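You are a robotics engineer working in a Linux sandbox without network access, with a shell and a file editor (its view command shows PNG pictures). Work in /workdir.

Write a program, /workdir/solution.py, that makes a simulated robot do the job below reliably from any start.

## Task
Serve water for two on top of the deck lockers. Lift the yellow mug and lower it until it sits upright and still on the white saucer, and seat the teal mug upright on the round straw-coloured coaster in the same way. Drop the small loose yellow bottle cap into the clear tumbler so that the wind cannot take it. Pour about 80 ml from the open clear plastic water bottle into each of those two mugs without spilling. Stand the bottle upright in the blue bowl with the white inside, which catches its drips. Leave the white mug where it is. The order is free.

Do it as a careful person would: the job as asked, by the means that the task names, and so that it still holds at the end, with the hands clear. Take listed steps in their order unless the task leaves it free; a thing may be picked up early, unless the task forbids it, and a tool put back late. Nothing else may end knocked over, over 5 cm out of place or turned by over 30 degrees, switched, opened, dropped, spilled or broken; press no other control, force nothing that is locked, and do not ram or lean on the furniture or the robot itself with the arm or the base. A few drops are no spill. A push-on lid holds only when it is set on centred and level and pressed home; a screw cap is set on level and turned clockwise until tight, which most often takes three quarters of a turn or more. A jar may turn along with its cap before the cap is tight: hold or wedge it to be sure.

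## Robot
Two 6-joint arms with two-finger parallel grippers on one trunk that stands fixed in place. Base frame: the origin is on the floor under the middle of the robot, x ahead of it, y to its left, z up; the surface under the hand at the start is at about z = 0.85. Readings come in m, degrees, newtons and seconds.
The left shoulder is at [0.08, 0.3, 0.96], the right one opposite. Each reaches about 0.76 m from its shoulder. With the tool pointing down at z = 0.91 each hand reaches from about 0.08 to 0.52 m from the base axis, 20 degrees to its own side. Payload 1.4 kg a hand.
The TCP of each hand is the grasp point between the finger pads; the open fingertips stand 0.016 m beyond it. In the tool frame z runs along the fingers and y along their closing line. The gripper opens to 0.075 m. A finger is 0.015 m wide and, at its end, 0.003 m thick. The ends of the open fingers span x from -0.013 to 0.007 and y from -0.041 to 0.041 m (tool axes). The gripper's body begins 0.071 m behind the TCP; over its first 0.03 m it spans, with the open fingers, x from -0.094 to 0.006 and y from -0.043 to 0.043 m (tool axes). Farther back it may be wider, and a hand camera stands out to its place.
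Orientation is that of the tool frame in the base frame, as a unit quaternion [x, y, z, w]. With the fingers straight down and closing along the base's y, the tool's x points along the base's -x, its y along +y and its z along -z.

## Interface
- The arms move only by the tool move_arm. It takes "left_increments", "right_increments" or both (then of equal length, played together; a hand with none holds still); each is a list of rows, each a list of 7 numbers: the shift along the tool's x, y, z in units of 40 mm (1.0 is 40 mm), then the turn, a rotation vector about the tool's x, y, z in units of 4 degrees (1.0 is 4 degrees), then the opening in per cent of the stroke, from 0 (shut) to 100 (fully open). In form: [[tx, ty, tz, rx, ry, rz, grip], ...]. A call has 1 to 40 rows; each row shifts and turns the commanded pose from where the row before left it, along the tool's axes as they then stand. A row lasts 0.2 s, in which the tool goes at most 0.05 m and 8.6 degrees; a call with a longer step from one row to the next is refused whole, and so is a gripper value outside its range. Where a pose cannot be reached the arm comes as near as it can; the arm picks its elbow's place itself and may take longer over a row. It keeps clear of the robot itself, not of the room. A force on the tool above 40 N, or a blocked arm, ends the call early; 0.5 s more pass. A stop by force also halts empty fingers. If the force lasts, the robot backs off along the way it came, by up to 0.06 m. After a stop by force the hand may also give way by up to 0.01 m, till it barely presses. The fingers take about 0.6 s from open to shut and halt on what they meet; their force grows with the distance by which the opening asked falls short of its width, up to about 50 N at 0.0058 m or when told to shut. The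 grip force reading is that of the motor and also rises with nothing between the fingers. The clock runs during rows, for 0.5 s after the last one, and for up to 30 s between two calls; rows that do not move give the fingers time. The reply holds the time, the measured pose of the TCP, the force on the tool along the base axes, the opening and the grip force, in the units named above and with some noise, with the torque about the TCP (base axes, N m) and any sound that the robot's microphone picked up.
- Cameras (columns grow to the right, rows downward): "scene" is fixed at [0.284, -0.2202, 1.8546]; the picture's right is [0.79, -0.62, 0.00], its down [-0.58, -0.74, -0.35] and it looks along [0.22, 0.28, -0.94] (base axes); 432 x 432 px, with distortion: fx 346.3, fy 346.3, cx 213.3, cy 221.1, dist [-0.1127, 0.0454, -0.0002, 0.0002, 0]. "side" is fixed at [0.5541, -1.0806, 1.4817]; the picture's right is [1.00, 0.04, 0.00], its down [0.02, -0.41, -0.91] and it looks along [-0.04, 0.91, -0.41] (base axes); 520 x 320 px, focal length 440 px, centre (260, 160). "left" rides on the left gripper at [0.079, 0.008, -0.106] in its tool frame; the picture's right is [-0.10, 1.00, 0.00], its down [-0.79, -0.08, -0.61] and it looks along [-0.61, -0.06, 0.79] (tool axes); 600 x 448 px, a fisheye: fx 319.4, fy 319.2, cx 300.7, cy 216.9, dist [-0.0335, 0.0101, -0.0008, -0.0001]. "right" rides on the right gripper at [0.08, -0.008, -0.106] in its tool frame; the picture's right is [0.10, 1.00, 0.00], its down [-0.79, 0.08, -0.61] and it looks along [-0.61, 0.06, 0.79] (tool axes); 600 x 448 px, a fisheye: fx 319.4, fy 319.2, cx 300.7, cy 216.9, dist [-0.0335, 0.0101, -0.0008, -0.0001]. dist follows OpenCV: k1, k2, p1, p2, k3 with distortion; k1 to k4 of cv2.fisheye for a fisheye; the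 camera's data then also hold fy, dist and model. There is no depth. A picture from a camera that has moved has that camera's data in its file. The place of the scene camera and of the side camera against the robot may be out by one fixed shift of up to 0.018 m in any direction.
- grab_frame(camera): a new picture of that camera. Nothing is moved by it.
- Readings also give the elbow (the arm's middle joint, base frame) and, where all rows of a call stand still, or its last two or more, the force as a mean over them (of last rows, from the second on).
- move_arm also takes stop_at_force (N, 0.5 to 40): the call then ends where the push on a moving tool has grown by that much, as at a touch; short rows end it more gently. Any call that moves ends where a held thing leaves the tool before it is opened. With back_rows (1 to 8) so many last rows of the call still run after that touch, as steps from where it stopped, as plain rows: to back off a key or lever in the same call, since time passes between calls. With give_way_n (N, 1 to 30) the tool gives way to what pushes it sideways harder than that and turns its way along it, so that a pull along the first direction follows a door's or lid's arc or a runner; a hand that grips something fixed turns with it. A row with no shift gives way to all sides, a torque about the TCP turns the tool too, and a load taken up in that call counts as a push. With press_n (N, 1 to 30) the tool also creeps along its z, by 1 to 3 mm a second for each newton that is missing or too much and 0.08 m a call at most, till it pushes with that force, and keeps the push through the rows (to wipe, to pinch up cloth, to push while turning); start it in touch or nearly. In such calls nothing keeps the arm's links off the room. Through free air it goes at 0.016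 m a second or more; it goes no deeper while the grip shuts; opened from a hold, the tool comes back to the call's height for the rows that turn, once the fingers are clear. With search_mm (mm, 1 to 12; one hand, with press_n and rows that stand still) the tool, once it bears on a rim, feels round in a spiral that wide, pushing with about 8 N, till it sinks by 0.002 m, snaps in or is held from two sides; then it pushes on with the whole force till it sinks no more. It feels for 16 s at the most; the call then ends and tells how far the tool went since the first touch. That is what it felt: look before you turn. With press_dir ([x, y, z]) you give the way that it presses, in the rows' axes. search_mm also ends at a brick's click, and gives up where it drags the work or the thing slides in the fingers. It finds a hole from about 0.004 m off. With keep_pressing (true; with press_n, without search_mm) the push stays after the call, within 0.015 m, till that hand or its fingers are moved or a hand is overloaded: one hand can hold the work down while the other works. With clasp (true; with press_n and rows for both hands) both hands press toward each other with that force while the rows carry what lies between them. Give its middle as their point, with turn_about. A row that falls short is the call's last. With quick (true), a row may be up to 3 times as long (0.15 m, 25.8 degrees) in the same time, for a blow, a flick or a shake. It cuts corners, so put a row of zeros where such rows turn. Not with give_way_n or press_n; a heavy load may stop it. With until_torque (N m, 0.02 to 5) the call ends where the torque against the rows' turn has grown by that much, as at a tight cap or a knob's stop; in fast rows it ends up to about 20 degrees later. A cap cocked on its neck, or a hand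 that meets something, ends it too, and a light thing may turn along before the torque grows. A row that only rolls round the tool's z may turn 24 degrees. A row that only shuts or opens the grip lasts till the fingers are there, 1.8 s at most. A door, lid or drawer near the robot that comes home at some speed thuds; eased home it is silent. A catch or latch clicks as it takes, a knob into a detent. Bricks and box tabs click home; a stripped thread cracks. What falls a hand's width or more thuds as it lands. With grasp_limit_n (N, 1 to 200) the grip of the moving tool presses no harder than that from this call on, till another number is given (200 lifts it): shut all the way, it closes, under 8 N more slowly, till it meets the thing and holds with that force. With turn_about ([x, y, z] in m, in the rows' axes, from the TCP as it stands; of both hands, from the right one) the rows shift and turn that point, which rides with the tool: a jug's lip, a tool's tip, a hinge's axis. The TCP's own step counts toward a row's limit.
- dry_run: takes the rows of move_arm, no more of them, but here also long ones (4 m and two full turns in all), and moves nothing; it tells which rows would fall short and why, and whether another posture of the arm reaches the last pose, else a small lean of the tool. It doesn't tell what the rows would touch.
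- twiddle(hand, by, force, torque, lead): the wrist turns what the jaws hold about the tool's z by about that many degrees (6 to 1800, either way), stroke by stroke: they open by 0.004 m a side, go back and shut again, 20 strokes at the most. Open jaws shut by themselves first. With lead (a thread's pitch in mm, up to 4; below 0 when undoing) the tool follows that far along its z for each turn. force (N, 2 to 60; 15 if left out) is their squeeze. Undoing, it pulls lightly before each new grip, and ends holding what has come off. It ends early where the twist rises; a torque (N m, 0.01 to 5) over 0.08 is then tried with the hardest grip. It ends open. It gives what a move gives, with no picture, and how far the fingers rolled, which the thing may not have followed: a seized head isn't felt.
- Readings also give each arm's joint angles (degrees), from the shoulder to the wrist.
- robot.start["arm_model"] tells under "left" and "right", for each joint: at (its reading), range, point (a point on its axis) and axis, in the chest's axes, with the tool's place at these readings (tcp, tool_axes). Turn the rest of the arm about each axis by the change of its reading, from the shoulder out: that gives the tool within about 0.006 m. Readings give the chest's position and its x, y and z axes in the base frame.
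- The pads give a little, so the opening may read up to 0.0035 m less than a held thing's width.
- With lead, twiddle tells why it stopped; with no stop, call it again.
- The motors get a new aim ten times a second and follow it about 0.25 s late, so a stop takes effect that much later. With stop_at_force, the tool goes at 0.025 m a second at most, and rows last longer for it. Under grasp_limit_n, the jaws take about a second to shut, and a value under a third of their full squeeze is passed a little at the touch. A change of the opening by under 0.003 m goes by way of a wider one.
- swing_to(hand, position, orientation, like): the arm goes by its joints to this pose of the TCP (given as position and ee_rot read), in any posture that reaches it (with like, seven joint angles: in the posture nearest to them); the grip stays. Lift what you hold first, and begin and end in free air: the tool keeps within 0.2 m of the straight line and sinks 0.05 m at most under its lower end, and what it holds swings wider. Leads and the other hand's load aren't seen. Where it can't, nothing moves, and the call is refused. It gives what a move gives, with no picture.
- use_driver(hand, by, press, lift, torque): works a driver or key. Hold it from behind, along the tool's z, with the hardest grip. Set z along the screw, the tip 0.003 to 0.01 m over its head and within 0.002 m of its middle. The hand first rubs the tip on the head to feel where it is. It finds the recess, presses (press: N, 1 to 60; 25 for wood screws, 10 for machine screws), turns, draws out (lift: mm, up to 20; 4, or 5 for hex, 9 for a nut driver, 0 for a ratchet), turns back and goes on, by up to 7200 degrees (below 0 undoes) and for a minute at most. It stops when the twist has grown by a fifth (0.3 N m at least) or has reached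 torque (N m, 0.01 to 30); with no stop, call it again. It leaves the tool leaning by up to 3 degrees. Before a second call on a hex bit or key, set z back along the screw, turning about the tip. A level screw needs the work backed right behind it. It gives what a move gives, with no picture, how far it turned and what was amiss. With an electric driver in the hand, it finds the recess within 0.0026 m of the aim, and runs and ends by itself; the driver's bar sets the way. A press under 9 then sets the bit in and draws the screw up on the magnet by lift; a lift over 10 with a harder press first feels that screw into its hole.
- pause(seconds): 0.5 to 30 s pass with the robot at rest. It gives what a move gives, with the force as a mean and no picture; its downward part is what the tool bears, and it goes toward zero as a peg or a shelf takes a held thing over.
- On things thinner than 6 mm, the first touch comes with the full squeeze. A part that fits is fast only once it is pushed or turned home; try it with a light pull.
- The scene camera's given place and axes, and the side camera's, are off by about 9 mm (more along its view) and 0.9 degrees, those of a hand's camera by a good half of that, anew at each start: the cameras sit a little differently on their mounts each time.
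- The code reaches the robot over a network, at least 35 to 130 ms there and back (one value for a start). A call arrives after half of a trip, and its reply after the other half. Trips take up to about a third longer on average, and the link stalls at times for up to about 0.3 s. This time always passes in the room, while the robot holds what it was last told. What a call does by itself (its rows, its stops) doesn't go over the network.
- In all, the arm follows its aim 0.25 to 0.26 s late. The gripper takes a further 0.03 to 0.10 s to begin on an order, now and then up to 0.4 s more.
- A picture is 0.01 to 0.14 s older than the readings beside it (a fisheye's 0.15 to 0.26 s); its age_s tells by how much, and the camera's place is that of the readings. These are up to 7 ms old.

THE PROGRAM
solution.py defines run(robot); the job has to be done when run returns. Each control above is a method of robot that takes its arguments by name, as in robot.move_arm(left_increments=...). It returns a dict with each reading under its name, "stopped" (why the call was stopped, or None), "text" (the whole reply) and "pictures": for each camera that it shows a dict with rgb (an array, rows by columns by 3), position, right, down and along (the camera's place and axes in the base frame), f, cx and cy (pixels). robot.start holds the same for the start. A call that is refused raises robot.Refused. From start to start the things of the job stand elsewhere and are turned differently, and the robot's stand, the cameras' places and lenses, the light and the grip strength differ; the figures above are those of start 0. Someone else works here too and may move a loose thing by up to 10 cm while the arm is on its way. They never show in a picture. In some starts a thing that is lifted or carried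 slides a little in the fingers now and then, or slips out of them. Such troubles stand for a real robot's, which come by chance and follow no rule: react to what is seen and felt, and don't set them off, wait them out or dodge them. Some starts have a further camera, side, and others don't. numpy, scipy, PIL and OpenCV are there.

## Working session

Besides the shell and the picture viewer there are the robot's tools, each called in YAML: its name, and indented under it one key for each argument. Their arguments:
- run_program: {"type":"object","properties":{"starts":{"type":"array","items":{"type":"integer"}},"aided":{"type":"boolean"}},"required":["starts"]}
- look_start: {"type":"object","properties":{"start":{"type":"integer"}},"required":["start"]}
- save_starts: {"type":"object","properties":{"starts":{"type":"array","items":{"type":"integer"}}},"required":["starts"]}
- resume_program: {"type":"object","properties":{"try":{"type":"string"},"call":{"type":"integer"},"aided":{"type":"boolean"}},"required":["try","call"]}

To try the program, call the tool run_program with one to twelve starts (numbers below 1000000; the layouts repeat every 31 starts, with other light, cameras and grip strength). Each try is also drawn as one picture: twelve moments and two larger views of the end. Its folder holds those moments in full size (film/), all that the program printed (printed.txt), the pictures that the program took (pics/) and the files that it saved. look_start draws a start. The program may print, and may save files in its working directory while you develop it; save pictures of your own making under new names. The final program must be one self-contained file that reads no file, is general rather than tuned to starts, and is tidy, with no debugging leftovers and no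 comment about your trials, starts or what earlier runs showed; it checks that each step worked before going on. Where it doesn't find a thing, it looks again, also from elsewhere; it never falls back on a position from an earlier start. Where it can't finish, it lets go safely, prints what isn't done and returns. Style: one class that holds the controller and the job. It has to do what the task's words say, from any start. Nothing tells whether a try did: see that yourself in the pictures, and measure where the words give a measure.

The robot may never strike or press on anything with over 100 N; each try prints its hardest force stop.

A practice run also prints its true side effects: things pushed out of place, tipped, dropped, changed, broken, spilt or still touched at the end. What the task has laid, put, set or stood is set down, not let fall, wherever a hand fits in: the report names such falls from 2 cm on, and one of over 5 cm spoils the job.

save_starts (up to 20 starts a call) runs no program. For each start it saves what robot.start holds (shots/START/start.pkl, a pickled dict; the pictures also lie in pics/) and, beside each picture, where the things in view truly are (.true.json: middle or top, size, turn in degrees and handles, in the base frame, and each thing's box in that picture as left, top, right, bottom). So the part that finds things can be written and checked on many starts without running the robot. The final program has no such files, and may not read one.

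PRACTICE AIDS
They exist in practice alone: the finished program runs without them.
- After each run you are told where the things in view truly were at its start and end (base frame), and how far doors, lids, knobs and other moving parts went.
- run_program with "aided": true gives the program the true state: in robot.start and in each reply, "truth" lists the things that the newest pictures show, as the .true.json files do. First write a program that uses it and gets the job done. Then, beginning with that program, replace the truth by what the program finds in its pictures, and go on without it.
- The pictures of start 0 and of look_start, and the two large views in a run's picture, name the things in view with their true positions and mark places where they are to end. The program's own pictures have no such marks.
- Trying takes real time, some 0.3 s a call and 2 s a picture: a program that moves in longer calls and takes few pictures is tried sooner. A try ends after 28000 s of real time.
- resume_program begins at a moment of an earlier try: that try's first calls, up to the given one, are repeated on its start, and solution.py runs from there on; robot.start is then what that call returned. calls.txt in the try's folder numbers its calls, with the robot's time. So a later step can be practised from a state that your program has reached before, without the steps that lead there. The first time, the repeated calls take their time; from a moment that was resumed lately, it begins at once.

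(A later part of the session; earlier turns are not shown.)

run_program:
  starts: [57,95,98,104,106,107,108,109,111,112,113,115]
  aided: true

```text
start 57: the program ran to its end; ended at 766 s after 377 calls; force stops 0; side effects: none; picture: runs/022_start57/film.png
truly, at the start (base frame, m): mug middle [0.482, -0.104, 0.894], turned 157.0 degrees; woven coaster middle [0.749, -0.132, 0.852], turned 81.0 degrees; lid middle [0.481, 0.17, 0.856], turned 0.0 degrees; deck tumbler middle [0.438, 0.034, 0.896], turned 2.0 degrees; mug middle [0.649, 0.2, 0.894], turned 4.0 degrees; saucer middle [0.721, 0.02, 0.86], turned -174.0 degrees; picnic water bottle middle [0.677, -0.266, 0.956], turned -45.0 degrees; bowl middle [0.453, -0.487, 0.879], turned 40.0 degrees; picnic mat middle [0.579, 0.479, 0.852]; mug middle [0.75, -0.52, 0.894], turned 0.0 degrees; game locker door middle [0.369, -0.345, 0.47], turned to 0.0 degrees (shut 0.0, open 95.0)
truly, at the end (base frame, m): mug middle [0.735, -0.12, 0.899], turned 137.0 degrees; woven coaster middle [0.75, -0.131, 0.852], turned 81.0 degrees; lid middle [0.439, 0.032, 0.868], turned -12.0 degrees; deck tumbler middle [0.438, 0.034, 0.896], turned 2.0 degrees; mug middle [0.743, 0.016, 0.9], turned -13.0 degrees; saucer middle [0.721, 0.02, 0.86], turned -174.0 degrees; picnic water bottle middle [0.451, -0.487, 0.965], turned -72.0 degrees; bowl middle [0.453, -0.487, 0.879], turned 40.0 degrees; picnic mat middle [0.579, 0.479, 0.852]
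truly, parts that move: game locker door turns from 0 (shut) to 95 (open) degrees: 0 at the start, 0 to 0 on the way, 0 at the end; towel locker door turns from 0 (shut) to 95 (open) degrees: 0 at the start, 0 to 0 on the way, 0 at the end
533 s: the bottle is not in its place
Water is served.

start 95: the program ran to its end; ended at 748 s after 365 calls; force stops 0; side effects: none; picture: runs/022_start95/film.png
truly, at the start (base frame, m): mug middle [0.43, -0.053, 0.894], turned -2.0 degrees; woven coaster middle [0.662, -0.045, 0.852], turned 168.0 degrees; lid middle [0.412, 0.27, 0.856], turned 0.0 degrees; deck tumbler middle [0.413, 0.047, 0.896], turned 0.0 degrees; mug middle [0.553, 0.272, 0.894], turned -26.0 degrees; saucer middle [0.562, 0.1, 0.86], turned 0.0 degrees; picnic water bottle middle [0.551, -0.191, 0.956], turned 87.0 degrees; bowl middle [0.497, -0.323, 0.879], turned -75.0 degrees; picnic mat middle [0.579, 0.579, 0.852]; mug middle [0.681, -0.42, 0.894], turned 0.0 degrees; game locker door middle [0.369, -0.245, 0.47], turned to 0.0 degrees (shut 0.0, open 95.0); towel locker door middle [0.369, 0.205, 0.47], turned to 0.0 degrees (shut 0.0, open 95.0)
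truly, at the end (base frame, m): mug middle [0.682, -0.051, 0.899], turned -21.0 degrees; woven coaster middle [0.663, -0.045, 0.852], turned 168.0 degrees; lid middle [0.416, 0.043, 0.868], turned -30.0 degrees; deck tumbler middle [0.413, 0.047, 0.896], turned 0.0 degrees; mug middle [0.574, 0.09, 0.9], turned -46.0 degrees; saucer middle [0.562, 0.1, 0.86], turned 0.0 degrees; picnic water bottle middle [0.493, -0.326, 0.964], turned 72.0 degrees; bowl middle [0.497, -0.323, 0.879], turned -75.0 degrees; picnic mat middle [0.579, 0.579, 0.852]
truly, parts that move: game locker door turns from 0 (shut) to 95 (open) degrees: 0 at the start, 0 to 0 on the way, 0 at the end; towel locker door turns from 0 (shut) to 95 (open) degrees: 0 at the start, 0 to 0 on the way, 0 at the end
296 s: the bottle has slipped in the fingers
Water is served.

start 98: the program ran to its end; ended at 651 s after 307 calls; force stops 0; side effects: none; picture: runs/022_start98/film.png
truly, at the start (base frame, m): mug middle [0.495, -0.03, 0.894], turned 0.0 degrees; woven coaster middle [0.692, -0.138, 0.852], turned 82.0 degrees; lid middle [0.466, 0.27, 0.856], turned 0.0 degrees; deck tumbler middle [0.51, 0.075, 0.896], turned 101.0 degrees; mug middle [0.653, 0.278, 0.894], turned 153.0 degrees; saucer middle [0.708, 0.118, 0.86], turned -4.0 degrees; picnic water bottle middle [0.468, -0.127, 0.956], turned 58.0 degrees; bowl middle [0.509, -0.321, 0.879], turned 71.0 degrees; mug middle [0.735, -0.42, 0.894], turned 0.0 degrees; picnic mat middle [0.629, 0.579, 0.852]; game locker door middle [0.419, -0.245, 0.47], turned to 0.0 degrees (shut 0.0, open 95.0); towel locker door middle [0.419, 0.205, 0.47], turned to 0.0 degrees (shut 0.0, open 95.0); deck cloth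 middle [0.631, -0.671, 0.853]
truly, at the end (base frame, m): mug middle [0.714, -0.139, 0.899], turned -14.0 degrees; woven coaster middle [0.692, -0.138, 0.852], turned 82.0 degrees; lid middle [0.512, 0.073, 0.868], turned -23.0 degrees; deck tumbler middle [0.51, 0.075, 0.896], turned 101.0 degrees; mug middle [0.692, 0.121, 0.9], turned 165.0 degrees; saucer middle [0.708, 0.118, 0.86], turned -4.0 degrees; picnic water bottle middle [0.51, -0.319, 0.963], turned 31.0 degrees; bowl middle [0.509, -0.321, 0.879], turned 71.0 degrees
truly, parts that move: game locker door turns from 0 (shut) to 95 (open) degrees: 0 at the start, 0 to 0 on the way, 0 at the end; towel locker door turns from 0 (shut) to 95 (open) degrees: 0 at the start, 0 to 0 on the way, 0 at the end
Water is served.

start 104: the program ran to its end; ended at 764 s after 385 calls; force stops 0; side effects: none; picture: runs/022_start104/film.png
truly, at the start (base frame, m): mug middle [0.497, 0.02, 0.894], turned 0.0 degrees; woven coaster middle [0.686, -0.03, 0.852], turned 163.0 degrees; lid middle [0.468, 0.32, 0.856], turned 0.0 degrees; deck tumbler middle [0.482, 0.17, 0.896], turned 175.0 degrees; mug middle [0.631, 0.285, 0.894], turned -172.0 degrees; saucer middle [0.618, 0.15, 0.86], turned 0.0 degrees; picnic water bottle middle [0.554, -0.149, 0.956], turned -102.0 degrees; bowl middle [0.523, -0.297, 0.879], turned 51.0 degrees; mug middle [0.737, -0.37, 0.894], turned 0.0 degrees; deck cloth middle [0.631, -0.621, 0.853]; picnic mat middle [0.629, 0.629, 0.852]; towel locker door middle [0.419, 0.255, 0.47], turned to 0.0 degrees (shut 0.0, open 95.0); game locker door middle [0.419, -0.195, 0.47], turned to 0.0 degrees (shut 0.0, open 95.0)
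truly, at the end (base frame, m): mug middle [0.705, -0.031, 0.899], turned -2.0 degrees; woven coaster middle [0.687, -0.03, 0.852], turned 163.0 degrees; lid middle [0.484, 0.169, 0.868], turned -18.0 degrees; deck tumbler middle [0.482, 0.17, 0.896], turned 175.0 degrees; mug middle [0.597, 0.152, 0.9], turned -172.0 degrees; saucer middle [0.618, 0.152, 0.86], turned 2.0 degrees; picnic water bottle middle [0.525, -0.294, 0.963], turned -131.0 degrees; bowl middle [0.523, -0.297, 0.879], turned 51.0 degrees
truly, parts that move: towel locker door turns from 0 (shut) to 95 (open) degrees: 0 at the start, 0 to 0 on the way, 0 at the end; game locker door turns from 0 (shut) to 95 (open) degrees: 0 at the start, 0 to 0 on the way, 0 at the end
191 s: the teal mug is not over its place
757 s: the left arm stopped: stopped in row 9 (left hand): the held thing left the tool; the commanded pose is now the measured one
759 s: the left arm cannot reach
Water is served.

start 106: the program ran to its end; ended at 889 s after 440 calls; force stops 0; side effects: none; picture: runs/022_start106/film.png
truly, at the start (base frame, m): mug middle [0.456, -0.051, 0.894], turned -101.0 degrees; woven coaster middle [0.667, -0.129, 0.852], turned -35.0 degrees; lid middle [0.421, 0.27, 0.856], turned 0.0 degrees; deck tumbler middle [0.428, 0.105, 0.896], turned 103.0 degrees; mug middle [0.556, 0.262, 0.894], turned -148.0 degrees; saucer middle [0.659, 0.066, 0.86], turned 158.0 degrees; picnic water bottle middle [0.476, -0.174, 0.956], turned 77.0 degrees; bowl middle [0.507, -0.316, 0.879], turned -110.0 degrees; mug middle [0.69, -0.42, 0.894], turned 0.0 degrees; picnic mat middle [0.579, 0.579, 0.852]; beaker middle [0.543, -0.295, 0.513], turned -89.0 degrees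; deck cloth middle [0.581, -0.671, 0.853]; game locker door middle [0.369, -0.245, 0.47], turned to 0.0 degrees (shut 0.0, open 95.0); steel boule middle [0.546, -0.191, 0.496], turned -90.0 degrees; towel locker door middle [0.369, 0.205, 0.47], turned to 0.0 degrees (shut 0.0, open 95.0)
truly, at the end (base frame, m): mug middle [0.66, -0.143, 0.899], turned -123.0 degrees; woven coaster middle [0.671, -0.129, 0.852], turned -35.0 degrees; lid middle [0.431, 0.104, 0.868], turned -26.0 degrees; deck tumbler middle [0.428, 0.105, 0.896], turned 103.0 degrees; mug middle [0.643, 0.058, 0.9], turned -158.0 degrees; saucer middle [0.659, 0.066, 0.86], turned 158.0 degrees; picnic water bottle middle [0.509, -0.315, 0.963], turned 43.0 degrees; bowl middle [0.507, -0.316, 0.879], turned -110.0 degrees; deck cloth middle [0.581, -0.671, 0.853]
truly, parts that move: game locker door turns from 0 (shut) to 95 (open) degrees: 0 at the start, 0 to 0 on the way, 0 at the end; towel locker door turns from 0 (shut) to 95 (open) degrees: 0 at the start, 0 to 0 on the way, 0 at the end
322 s: the right arm stopped: stopped in row 40 (right hand): the arm was blocked; the commanded pose is now the measured one
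375 s: the right arm stopped: stopped in row 3 (right hand): the arm was blocked; the commanded pose is now the measured one
431 s: the right arm stopped: stopped in row 3 (right hand): the arm was blocked; the commanded pose is now the measured one
Water is served.

start 107: the program ran to its end; ended at 750 s after 348 calls; force stops 0; side effects: none; picture: runs/022_start107/film.png
truly, at the start (base frame, m): mug middle [0.497, 0.02, 0.894], turned 0.0 degrees; woven coaster middle [0.698, -0.04, 0.852], turned 140.0 degrees; lid middle [0.468, 0.32, 0.856], turned 0.0 degrees; deck tumbler middle [0.532, 0.121, 0.896], turned -80.0 degrees; mug middle [0.747, 0.331, 0.894], turned -2.0 degrees; saucer middle [0.712, 0.196, 0.86], turned 91.0 degrees; picnic water bottle middle [0.552, -0.09, 0.956], turned -160.0 degrees; bowl middle [0.538, -0.256, 0.879], turned -58.0 degrees; mug middle [0.737, -0.37, 0.894], turned 0.0 degrees; deck cloth middle [0.631, -0.621, 0.853]; picnic mat middle [0.629, 0.629, 0.852]; towel locker door middle [0.419, 0.255, 0.47], turned to 0.0 degrees (shut 0.0, open 95.0); game locker door middle [0.419, -0.195, 0.47], turned to 0.0 degrees (shut 0.0, open 95.0)
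truly, at the end (base frame, m): mug middle [0.714, -0.049, 0.899], turned -37.0 degrees; woven coaster middle [0.7, -0.039, 0.852], turned 140.0 degrees; lid middle [0.535, 0.121, 0.868], turned -21.0 degrees; deck tumbler middle [0.532, 0.121, 0.896], turned -80.0 degrees; mug middle [0.72, 0.178, 0.9], turned -68.0 degrees; saucer middle [0.712, 0.196, 0.86], turned 91.0 degrees; picnic water bottle middle [0.541, -0.255, 0.963], turned -173.0 degrees; bowl middle [0.538, -0.256, 0.879], turned -58.0 degrees
truly, parts that move: towel locker door turns from 0 (shut) to 95 (open) degrees: 0 at the start, 0 to 0 on the way, 0 at the end; game locker door turns from 0 (shut) to 95 (open) degrees: 0 at the start, 0 to 0 on the way, 0 at the end
368 s: the bottle does not show where it is believed to be
698 s: the yellow mug is not over its place
Water is served.

start 108: the program ran to its end; ended at 854 s after 413 calls; force stops 0; side effects: none; picture: runs/022_start108/film.png
truly, at the start (base frame, m): mug middle [0.437, 0.149, 0.894], turned 84.0 degrees; woven coaster middle [0.676, 0.023, 0.852], turned 17.0 degrees; lid middle [0.45, 0.411, 0.856], turned 0.0 degrees; deck tumbler middle [0.434, 0.332, 0.896], turned -163.0 degrees; mug middle [0.589, 0.401, 0.894], turned 0.0 degrees; saucer middle [0.584, 0.26, 0.86], turned -90.0 degrees; picnic water bottle middle [0.511, -0.043, 0.956], turned -14.0 degrees; bowl middle [0.473, -0.228, 0.879], turned 63.0 degrees; deck cloth middle [0.581, -0.571, 0.853]; mug middle [0.719, -0.279, 0.894], turned 0.0 degrees; towel locker door middle [0.369, 0.305, 0.47], turned to 0.0 degrees (shut 0.0, open 95.0); game locker door middle [0.369, -0.145, 0.47], turned to 0.0 degrees (shut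 0.0, open 95.0)
truly, at the end (base frame, m): mug middle [0.679, 0.04, 0.899], turned 77.0 degrees; woven coaster middle [0.678, 0.024, 0.852], turned 16.0 degrees; lid middle [0.45, 0.411, 0.856], turned 0.0 degrees; deck tumbler middle [0.434, 0.332, 0.896], turned -163.0 degrees; mug middle [0.6, 0.249, 0.9], turned -35.0 degrees; saucer middle [0.584, 0.26, 0.86], turned -90.0 degrees; picnic water bottle middle [0.477, -0.225, 0.964], turned -30.0 degrees; bowl middle [0.473, -0.228, 0.879], turned 63.0 degrees; deck cloth middle [0.581, -0.571, 0.853]
truly, parts that move: towel locker door turns from 0 (shut) to 95 (open) degrees: 0 at the start, 0 to 0 on the way, 0 at the end; game locker door turns from 0 (shut) to 95 (open) degrees: 0 at the start, 0 to 0 on the way, 0 at the end
70 s: the cap is not where it was
97 s: the cap is not where it was
126 s: the cap is not where it was
153 s: the teal mug is not where it was
684 s: the cap is not where it was
710 s: the cap is not where it was
737 s: the cap is not where it was
773 s: the cap is not where it was
798 s: the cap is not where it was
828 s: the cap is not where it was
Not done: the cap is not on or in the tumbler

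start 109: the program ran to its end; ended at 749 s after 383 calls; force stops 0; side effects: saucer was pushed out of place; picture: runs/022_start109/film.png
truly, at the start (base frame, m): mug middle [0.505, -0.017, 0.894], turned -89.0 degrees; woven coaster middle [0.635, -0.08, 0.852], turned 22.0 degrees; lid middle [0.459, 0.32, 0.856], turned 0.0 degrees; deck tumbler middle [0.459, 0.18, 0.896], turned 0.0 degrees; mug middle [0.665, 0.323, 0.894], turned 154.0 degrees; saucer middle [0.597, 0.165, 0.86], turned -174.0 degrees; picnic water bottle middle [0.529, -0.12, 0.956], turned 0.0 degrees; bowl middle [0.507, -0.252, 0.879], turned 18.0 degrees; picnic mat middle [0.629, 0.629, 0.852]; mug middle [0.728, -0.37, 0.894], turned 0.0 degrees; towel locker door middle [0.419, 0.255, 0.47], turned to 0.0 degrees (shut 0.0, open 95.0); game locker door middle [0.419, -0.195, 0.47], turned to 0.0 degrees (shut 0.0, open 95.0)
truly, at the end (base frame, m): mug middle [0.625, -0.092, 0.899], turned -130.0 degrees; woven coaster middle [0.634, -0.08, 0.852], turned 22.0 degrees; lid middle [0.464, 0.178, 0.868], turned -21.0 degrees; deck tumbler middle [0.459, 0.18, 0.896], turned 0.0 degrees; mug middle [0.677, 0.299, 0.9], turned 162.0 degrees; saucer middle [0.69, 0.293, 0.86], turned 162.0 degrees; picnic water bottle middle [0.507, -0.251, 0.963], turned -10.0 degrees; bowl middle [0.507, -0.252, 0.879], turned 18.0 degrees
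truly, parts that move: towel locker door turns from 0 (shut) to 95 (open) degrees: 0 at the start, 0 to 0 on the way, 0 at the end; game locker door turns from 0 (shut) to 95 (open) degrees: 0 at the start, 0 to 0 on the way, 0 at the end
144 s: the right arm stopped: stopped in row 9 (right hand): the held thing left the tool; the commanded pose is now the measured one
706 s: the yellow mug is not over its place
Water is served.

start 111: the program ran to its end; ended at 676 s after 335 calls; force stops 0; side effects: none; picture: runs/022_start111/film.png
truly, at the start (base frame, m): mug middle [0.481, -0.064, 0.894], turned 54.0 degrees; woven coaster middle [0.652, -0.046, 0.852], turned 100.0 degrees; lid middle [0.45, 0.294, 0.856], turned 0.0 degrees; deck tumbler middle [0.45, 0.103, 0.896], turned -14.0 degrees; mug middle [0.627, 0.287, 0.894], turned 144.0 degrees; saucer middle [0.643, 0.116, 0.86], turned 94.0 degrees; picnic water bottle middle [0.664, -0.157, 0.956], turned 103.0 degrees; bowl middle [0.563, -0.344, 0.879], turned -76.0 degrees; mug middle [0.719, -0.396, 0.894], turned 0.0 degrees; picnic mat middle [0.579, 0.579, 0.852]; beaker middle [0.442, -0.401, 0.513], turned -80.0 degrees; deck cloth middle [0.581, -0.671, 0.853]; game locker door middle [0.369, -0.245, 0.47], turned to 0.0 degrees (shut 0.0, open 95.0); towel locker door middle [0.369, 0.205, 0.47], turned to 0.0 degrees (shut 0.0, open 95.0)
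truly, at the end (base frame, m): mug middle [0.665, -0.031, 0.899], turned 51.0 degrees; woven coaster middle [0.653, -0.045, 0.852], turned 100.0 degrees; lid middle [0.454, 0.101, 0.868], turned -24.0 degrees; deck tumbler middle [0.45, 0.103, 0.896], turned -14.0 degrees; mug middle [0.63, 0.123, 0.9], turned 155.0 degrees; saucer middle [0.643, 0.116, 0.86], turned 94.0 degrees; picnic water bottle middle [0.565, -0.343, 0.963], turned 77.0 degrees; bowl middle [0.563, -0.344, 0.879], turned -76.0 degrees; picnic mat middle [0.579, 0.579, 0.852]; deck cloth middle [0.581, -0.671, 0.853]
truly, parts that move: game locker door turns from 0 (shut) to 95 (open) degrees: 0 at the start, 0 to 0 on the way, 0 at the end; towel locker door turns from 0 (shut) to 95 (open) degrees: 0 at the start, 0 to 0 on the way, 0 at the end
283 s: the right arm stopped: stopped in row 2 (right hand): the arm was blocked; the commanded pose is now the measured one
Water is served.

start 112: the program ran to its end; ended at 728 s after 360 calls; force stops 0; side effects: none; picture: runs/022_start112/film.png
truly, at the start (base frame, m): mug middle [0.496, -0.061, 0.894], turned 155.0 degrees; woven coaster middle [0.694, -0.061, 0.852], turned 111.0 degrees; lid middle [0.479, 0.27, 0.856], turned 0.0 degrees; deck tumbler middle [0.481, 0.068, 0.896], turned 175.0 degrees; mug middle [0.62, 0.26, 0.894], turned -129.0 degrees; saucer middle [0.68, 0.1, 0.86], turned 92.0 degrees; picnic water bottle middle [0.571, -0.225, 0.956], turned 138.0 degrees; bowl middle [0.534, -0.374, 0.879], turned -116.0 degrees; mug middle [0.748, -0.42, 0.894], turned 0.0 degrees; picnic mat middle [0.629, 0.579, 0.852]; game locker door middle [0.419, -0.245, 0.47], turned to 0.0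 degrees (shut 0.0, open 95.0); deck cloth middle [0.631, -0.671, 0.853]; towel locker door middle [0.419, 0.205, 0.47], turned to 0.0 degrees (shut 0.0, open 95.0)
truly, at the end (base frame, m): mug middle [0.702, -0.041, 0.899], turned 90.0 degrees; woven coaster middle [0.705, -0.06, 0.852], turned 108.0 degrees; lid middle [0.488, 0.065, 0.868], turned -29.0 degrees; deck tumbler middle [0.481, 0.068, 0.896], turned 175.0 degrees; mug middle [0.666, 0.092, 0.9], turned -153.0 degrees; saucer middle [0.68, 0.1, 0.86], turned 92.0 degrees; picnic water bottle middle [0.535, -0.373, 0.963], turned 123.0 degrees; bowl middle [0.534, -0.374, 0.879], turned -116.0 degrees
truly, parts that move: game locker door turns from 0 (shut) to 95 (open) degrees: 0 at the start, 0 to 0 on the way, 0 at the end; towel locker door turns from 0 (shut) to 95 (open) degrees: 0 at the start, 0 to 0 on the way, 0 at the end
Water is served.

start 113: the program ran to its end; ended at 1102 s after 408 calls; force stops 0; side effects: picnic water tipped; spilled 254 ml or g; something was spilt; picture: runs/022_start113/film.png
truly, at the start (base frame, m): mug middle [0.455, -0.142, 0.894], turned 110.0 degrees; woven coaster middle [0.686, -0.081, 0.852], turned -115.0 degrees; lid middle [0.49, 0.27, 0.856], turned 0.0 degrees; deck tumbler middle [0.466, 0.169, 0.896], turned 135.0 degrees; mug middle [0.717, 0.251, 0.894], turned -179.0 degrees; saucer middle [0.67, 0.094, 0.86], turned 5.0 degrees; picnic water bottle middle [0.56, -0.17, 0.956], turned 0.0 degrees; bowl middle [0.724, -0.255, 0.879], turned 97.0 degrees; picnic mat middle [0.579, 0.579, 0.852]; mug middle [0.759, -0.42, 0.894], turned 0.0 degrees; beaker middle [0.543, -0.295, 0.513], turned -89.0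 degrees; deck cloth middle [0.581, -0.671, 0.853]; game locker door middle [0.369, -0.245, 0.47], turned to 0.0 degrees (shut 0.0, open 95.0); towel locker door middle [0.369, 0.205, 0.47], turned to 0.0 degrees (shut 0.0, open 95.0); steel boule middle [0.546, -0.191, 0.496], turned -90.0 degrees
truly, at the end (base frame, m): mug middle [0.455, -0.142, 0.894], turned 110.0 degrees; woven coaster middle [0.686, -0.081, 0.852], turned -115.0 degrees; lid middle [0.469, 0.167, 0.868], turned -60.0 degrees; deck tumbler middle [0.466, 0.169, 0.896], turned 135.0 degrees; mug middle [0.508, 0.064, 0.894], turned 173.0 degrees; saucer middle [0.67, 0.094, 0.86], turned 5.0 degrees; picnic water bottle middle [0.439, -0.273, 0.881], turned -57.0 degrees; bowl middle [0.724, -0.255, 0.879], turned 97.0 degrees; picnic mat middle [0.579, 0.579, 0.852]; deck cloth middle [0.581, -0.671, 0.853]
truly, parts that move: game locker door turns from 0 (shut) to 95 (open) degrees: 0 at the start, 0 to 0 on the way, 0 at the end; towel locker door turns from 0 (shut) to 95 (open) degrees: 0 at the start, 0 to 0 on the way, 0 at the end
209 s: the right hand lost its load
305 s: the bottle was not found
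384 s: the bottle was not found
459 s: the bottle was not found
535 s: the bottle was not found
608 s: the bottle was not found
686 s: the bottle was not found
765 s: the bottle was not found
841 s: the bottle was not found
919 s: there is no place to fill the teal mug
996 s: there is no place to fill the teal mug
1077 s: there is no place to fill the teal mug
LIMIT

start 115: the program ran to its end; ended at 642 s after 322 calls; force stops 0; side effects: none; picture: runs/022_start115/film.png
truly, at the start (base frame, m): mug middle [0.478, -0.069, 0.894], turned -131.0 degrees; woven coaster middle [0.638, -0.037, 0.852], turned -41.0 degrees; lid middle [0.532, 0.32, 0.856], turned 0.0 degrees; deck tumbler middle [0.474, 0.149, 0.896], turned -20.0 degrees; mug middle [0.645, 0.314, 0.894], turned -127.0 degrees; saucer middle [0.659, 0.131, 0.86], turned -87.0 degrees; picnic water bottle middle [0.718, -0.17, 0.956], turned 168.0 degrees; bowl middle [0.567, -0.261, 0.879], turned 1.0 degrees; mug middle [0.801, -0.37, 0.894], turned 0.0 degrees; deck cloth middle [0.631, -0.621, 0.853]; picnic mat middle [0.629, 0.629, 0.852]; towel locker door middle [0.419, 0.255, 0.47], turned to 0.0 degrees (shut 0.0, open 95.0); game locker door middle [0.419, -0.195, 0.47], turned to 0.0 degrees (shut 0.0, open 95.0)
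truly, at the end (base frame, m): mug middle [0.626, -0.048, 0.899], turned -143.0 degrees; woven coaster middle [0.639, -0.037, 0.852], turned -41.0 degrees; deck tumbler middle [0.474, 0.149, 0.896], turned -20.0 degrees; mug middle [0.644, 0.13, 0.9], turned -176.0 degrees; saucer middle [0.659, 0.131, 0.86], turned -87.0 degrees; picnic water bottle middle [0.569, -0.26, 0.963], turned 177.0 degrees; bowl middle [0.567, -0.261, 0.879], turned 1.0 degrees
truly, parts that move: towel locker door turns from 0 (shut) to 95 (open) degrees: 0 at the start, 0 to 0 on the way, 0 at the end; game locker door turns from 0 (shut) to 95 (open) degrees: 0 at the start, 0 to 0 on the way, 0 at the end
Water is served.
```

```bash
cd /workdir; ls; ls runs | tail -15; wc -l src/*.py
```

```text
a0.txt
a1.txt
ag.py
ag0.pkl
ag1.pkl
ag2.py
bak
bl.py
bl2.py
d0.txt
d1.txt
dbg.py
dry.py
dryall.sh
e.py
e1.py
e2.py
e3.py
e4.py
e5.py
e6.py
e7.py
e8.py
ed.py
feat.py
fit0.py
fm.py
fm2.py
fm3.py
fm_009_start0.pkl
fm_009_start1.pkl
fm_009_start12.pkl
fm_009_start24.pkl
k0.py
lg.py
lib0.py
lv.py
lv2.py
mk.py
mkx.sh
mv.py
off.py
ov.py
ov2.py
pics
r0.txt
r12.txt
resume.py
rl.py
rs.py
rs2.py
runs
s1.py
shots
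show.sh
smoke.py
sol.py
solution.py
src
start0
sv.py
t.py
t1.py
t10.py
t11.py
t12.py
t13.py
t14.py
t15.py
t16.py
t17.py
t2.py
t3.py
t4.py
t5.py
t6.py
t7.py
t8.py
t9.py
t9b.py
util.py
v
vw.py
x1.py
x2.py
x3.py
020_start71
020_start72
021_start57
022_start104
022_start106
022_start107
022_start108
022_start109
022_start111
022_start112
022_start113
022_start115
022_start57
022_start95
022_start98
  109 src/a_const.py
  127 src/b_kin.py
  434 src/c_see.py
  136 src/d_find.py
  316 src/e_plan.py
  137 src/f_move.py
  456 src/g_job.py
 1715 total
```

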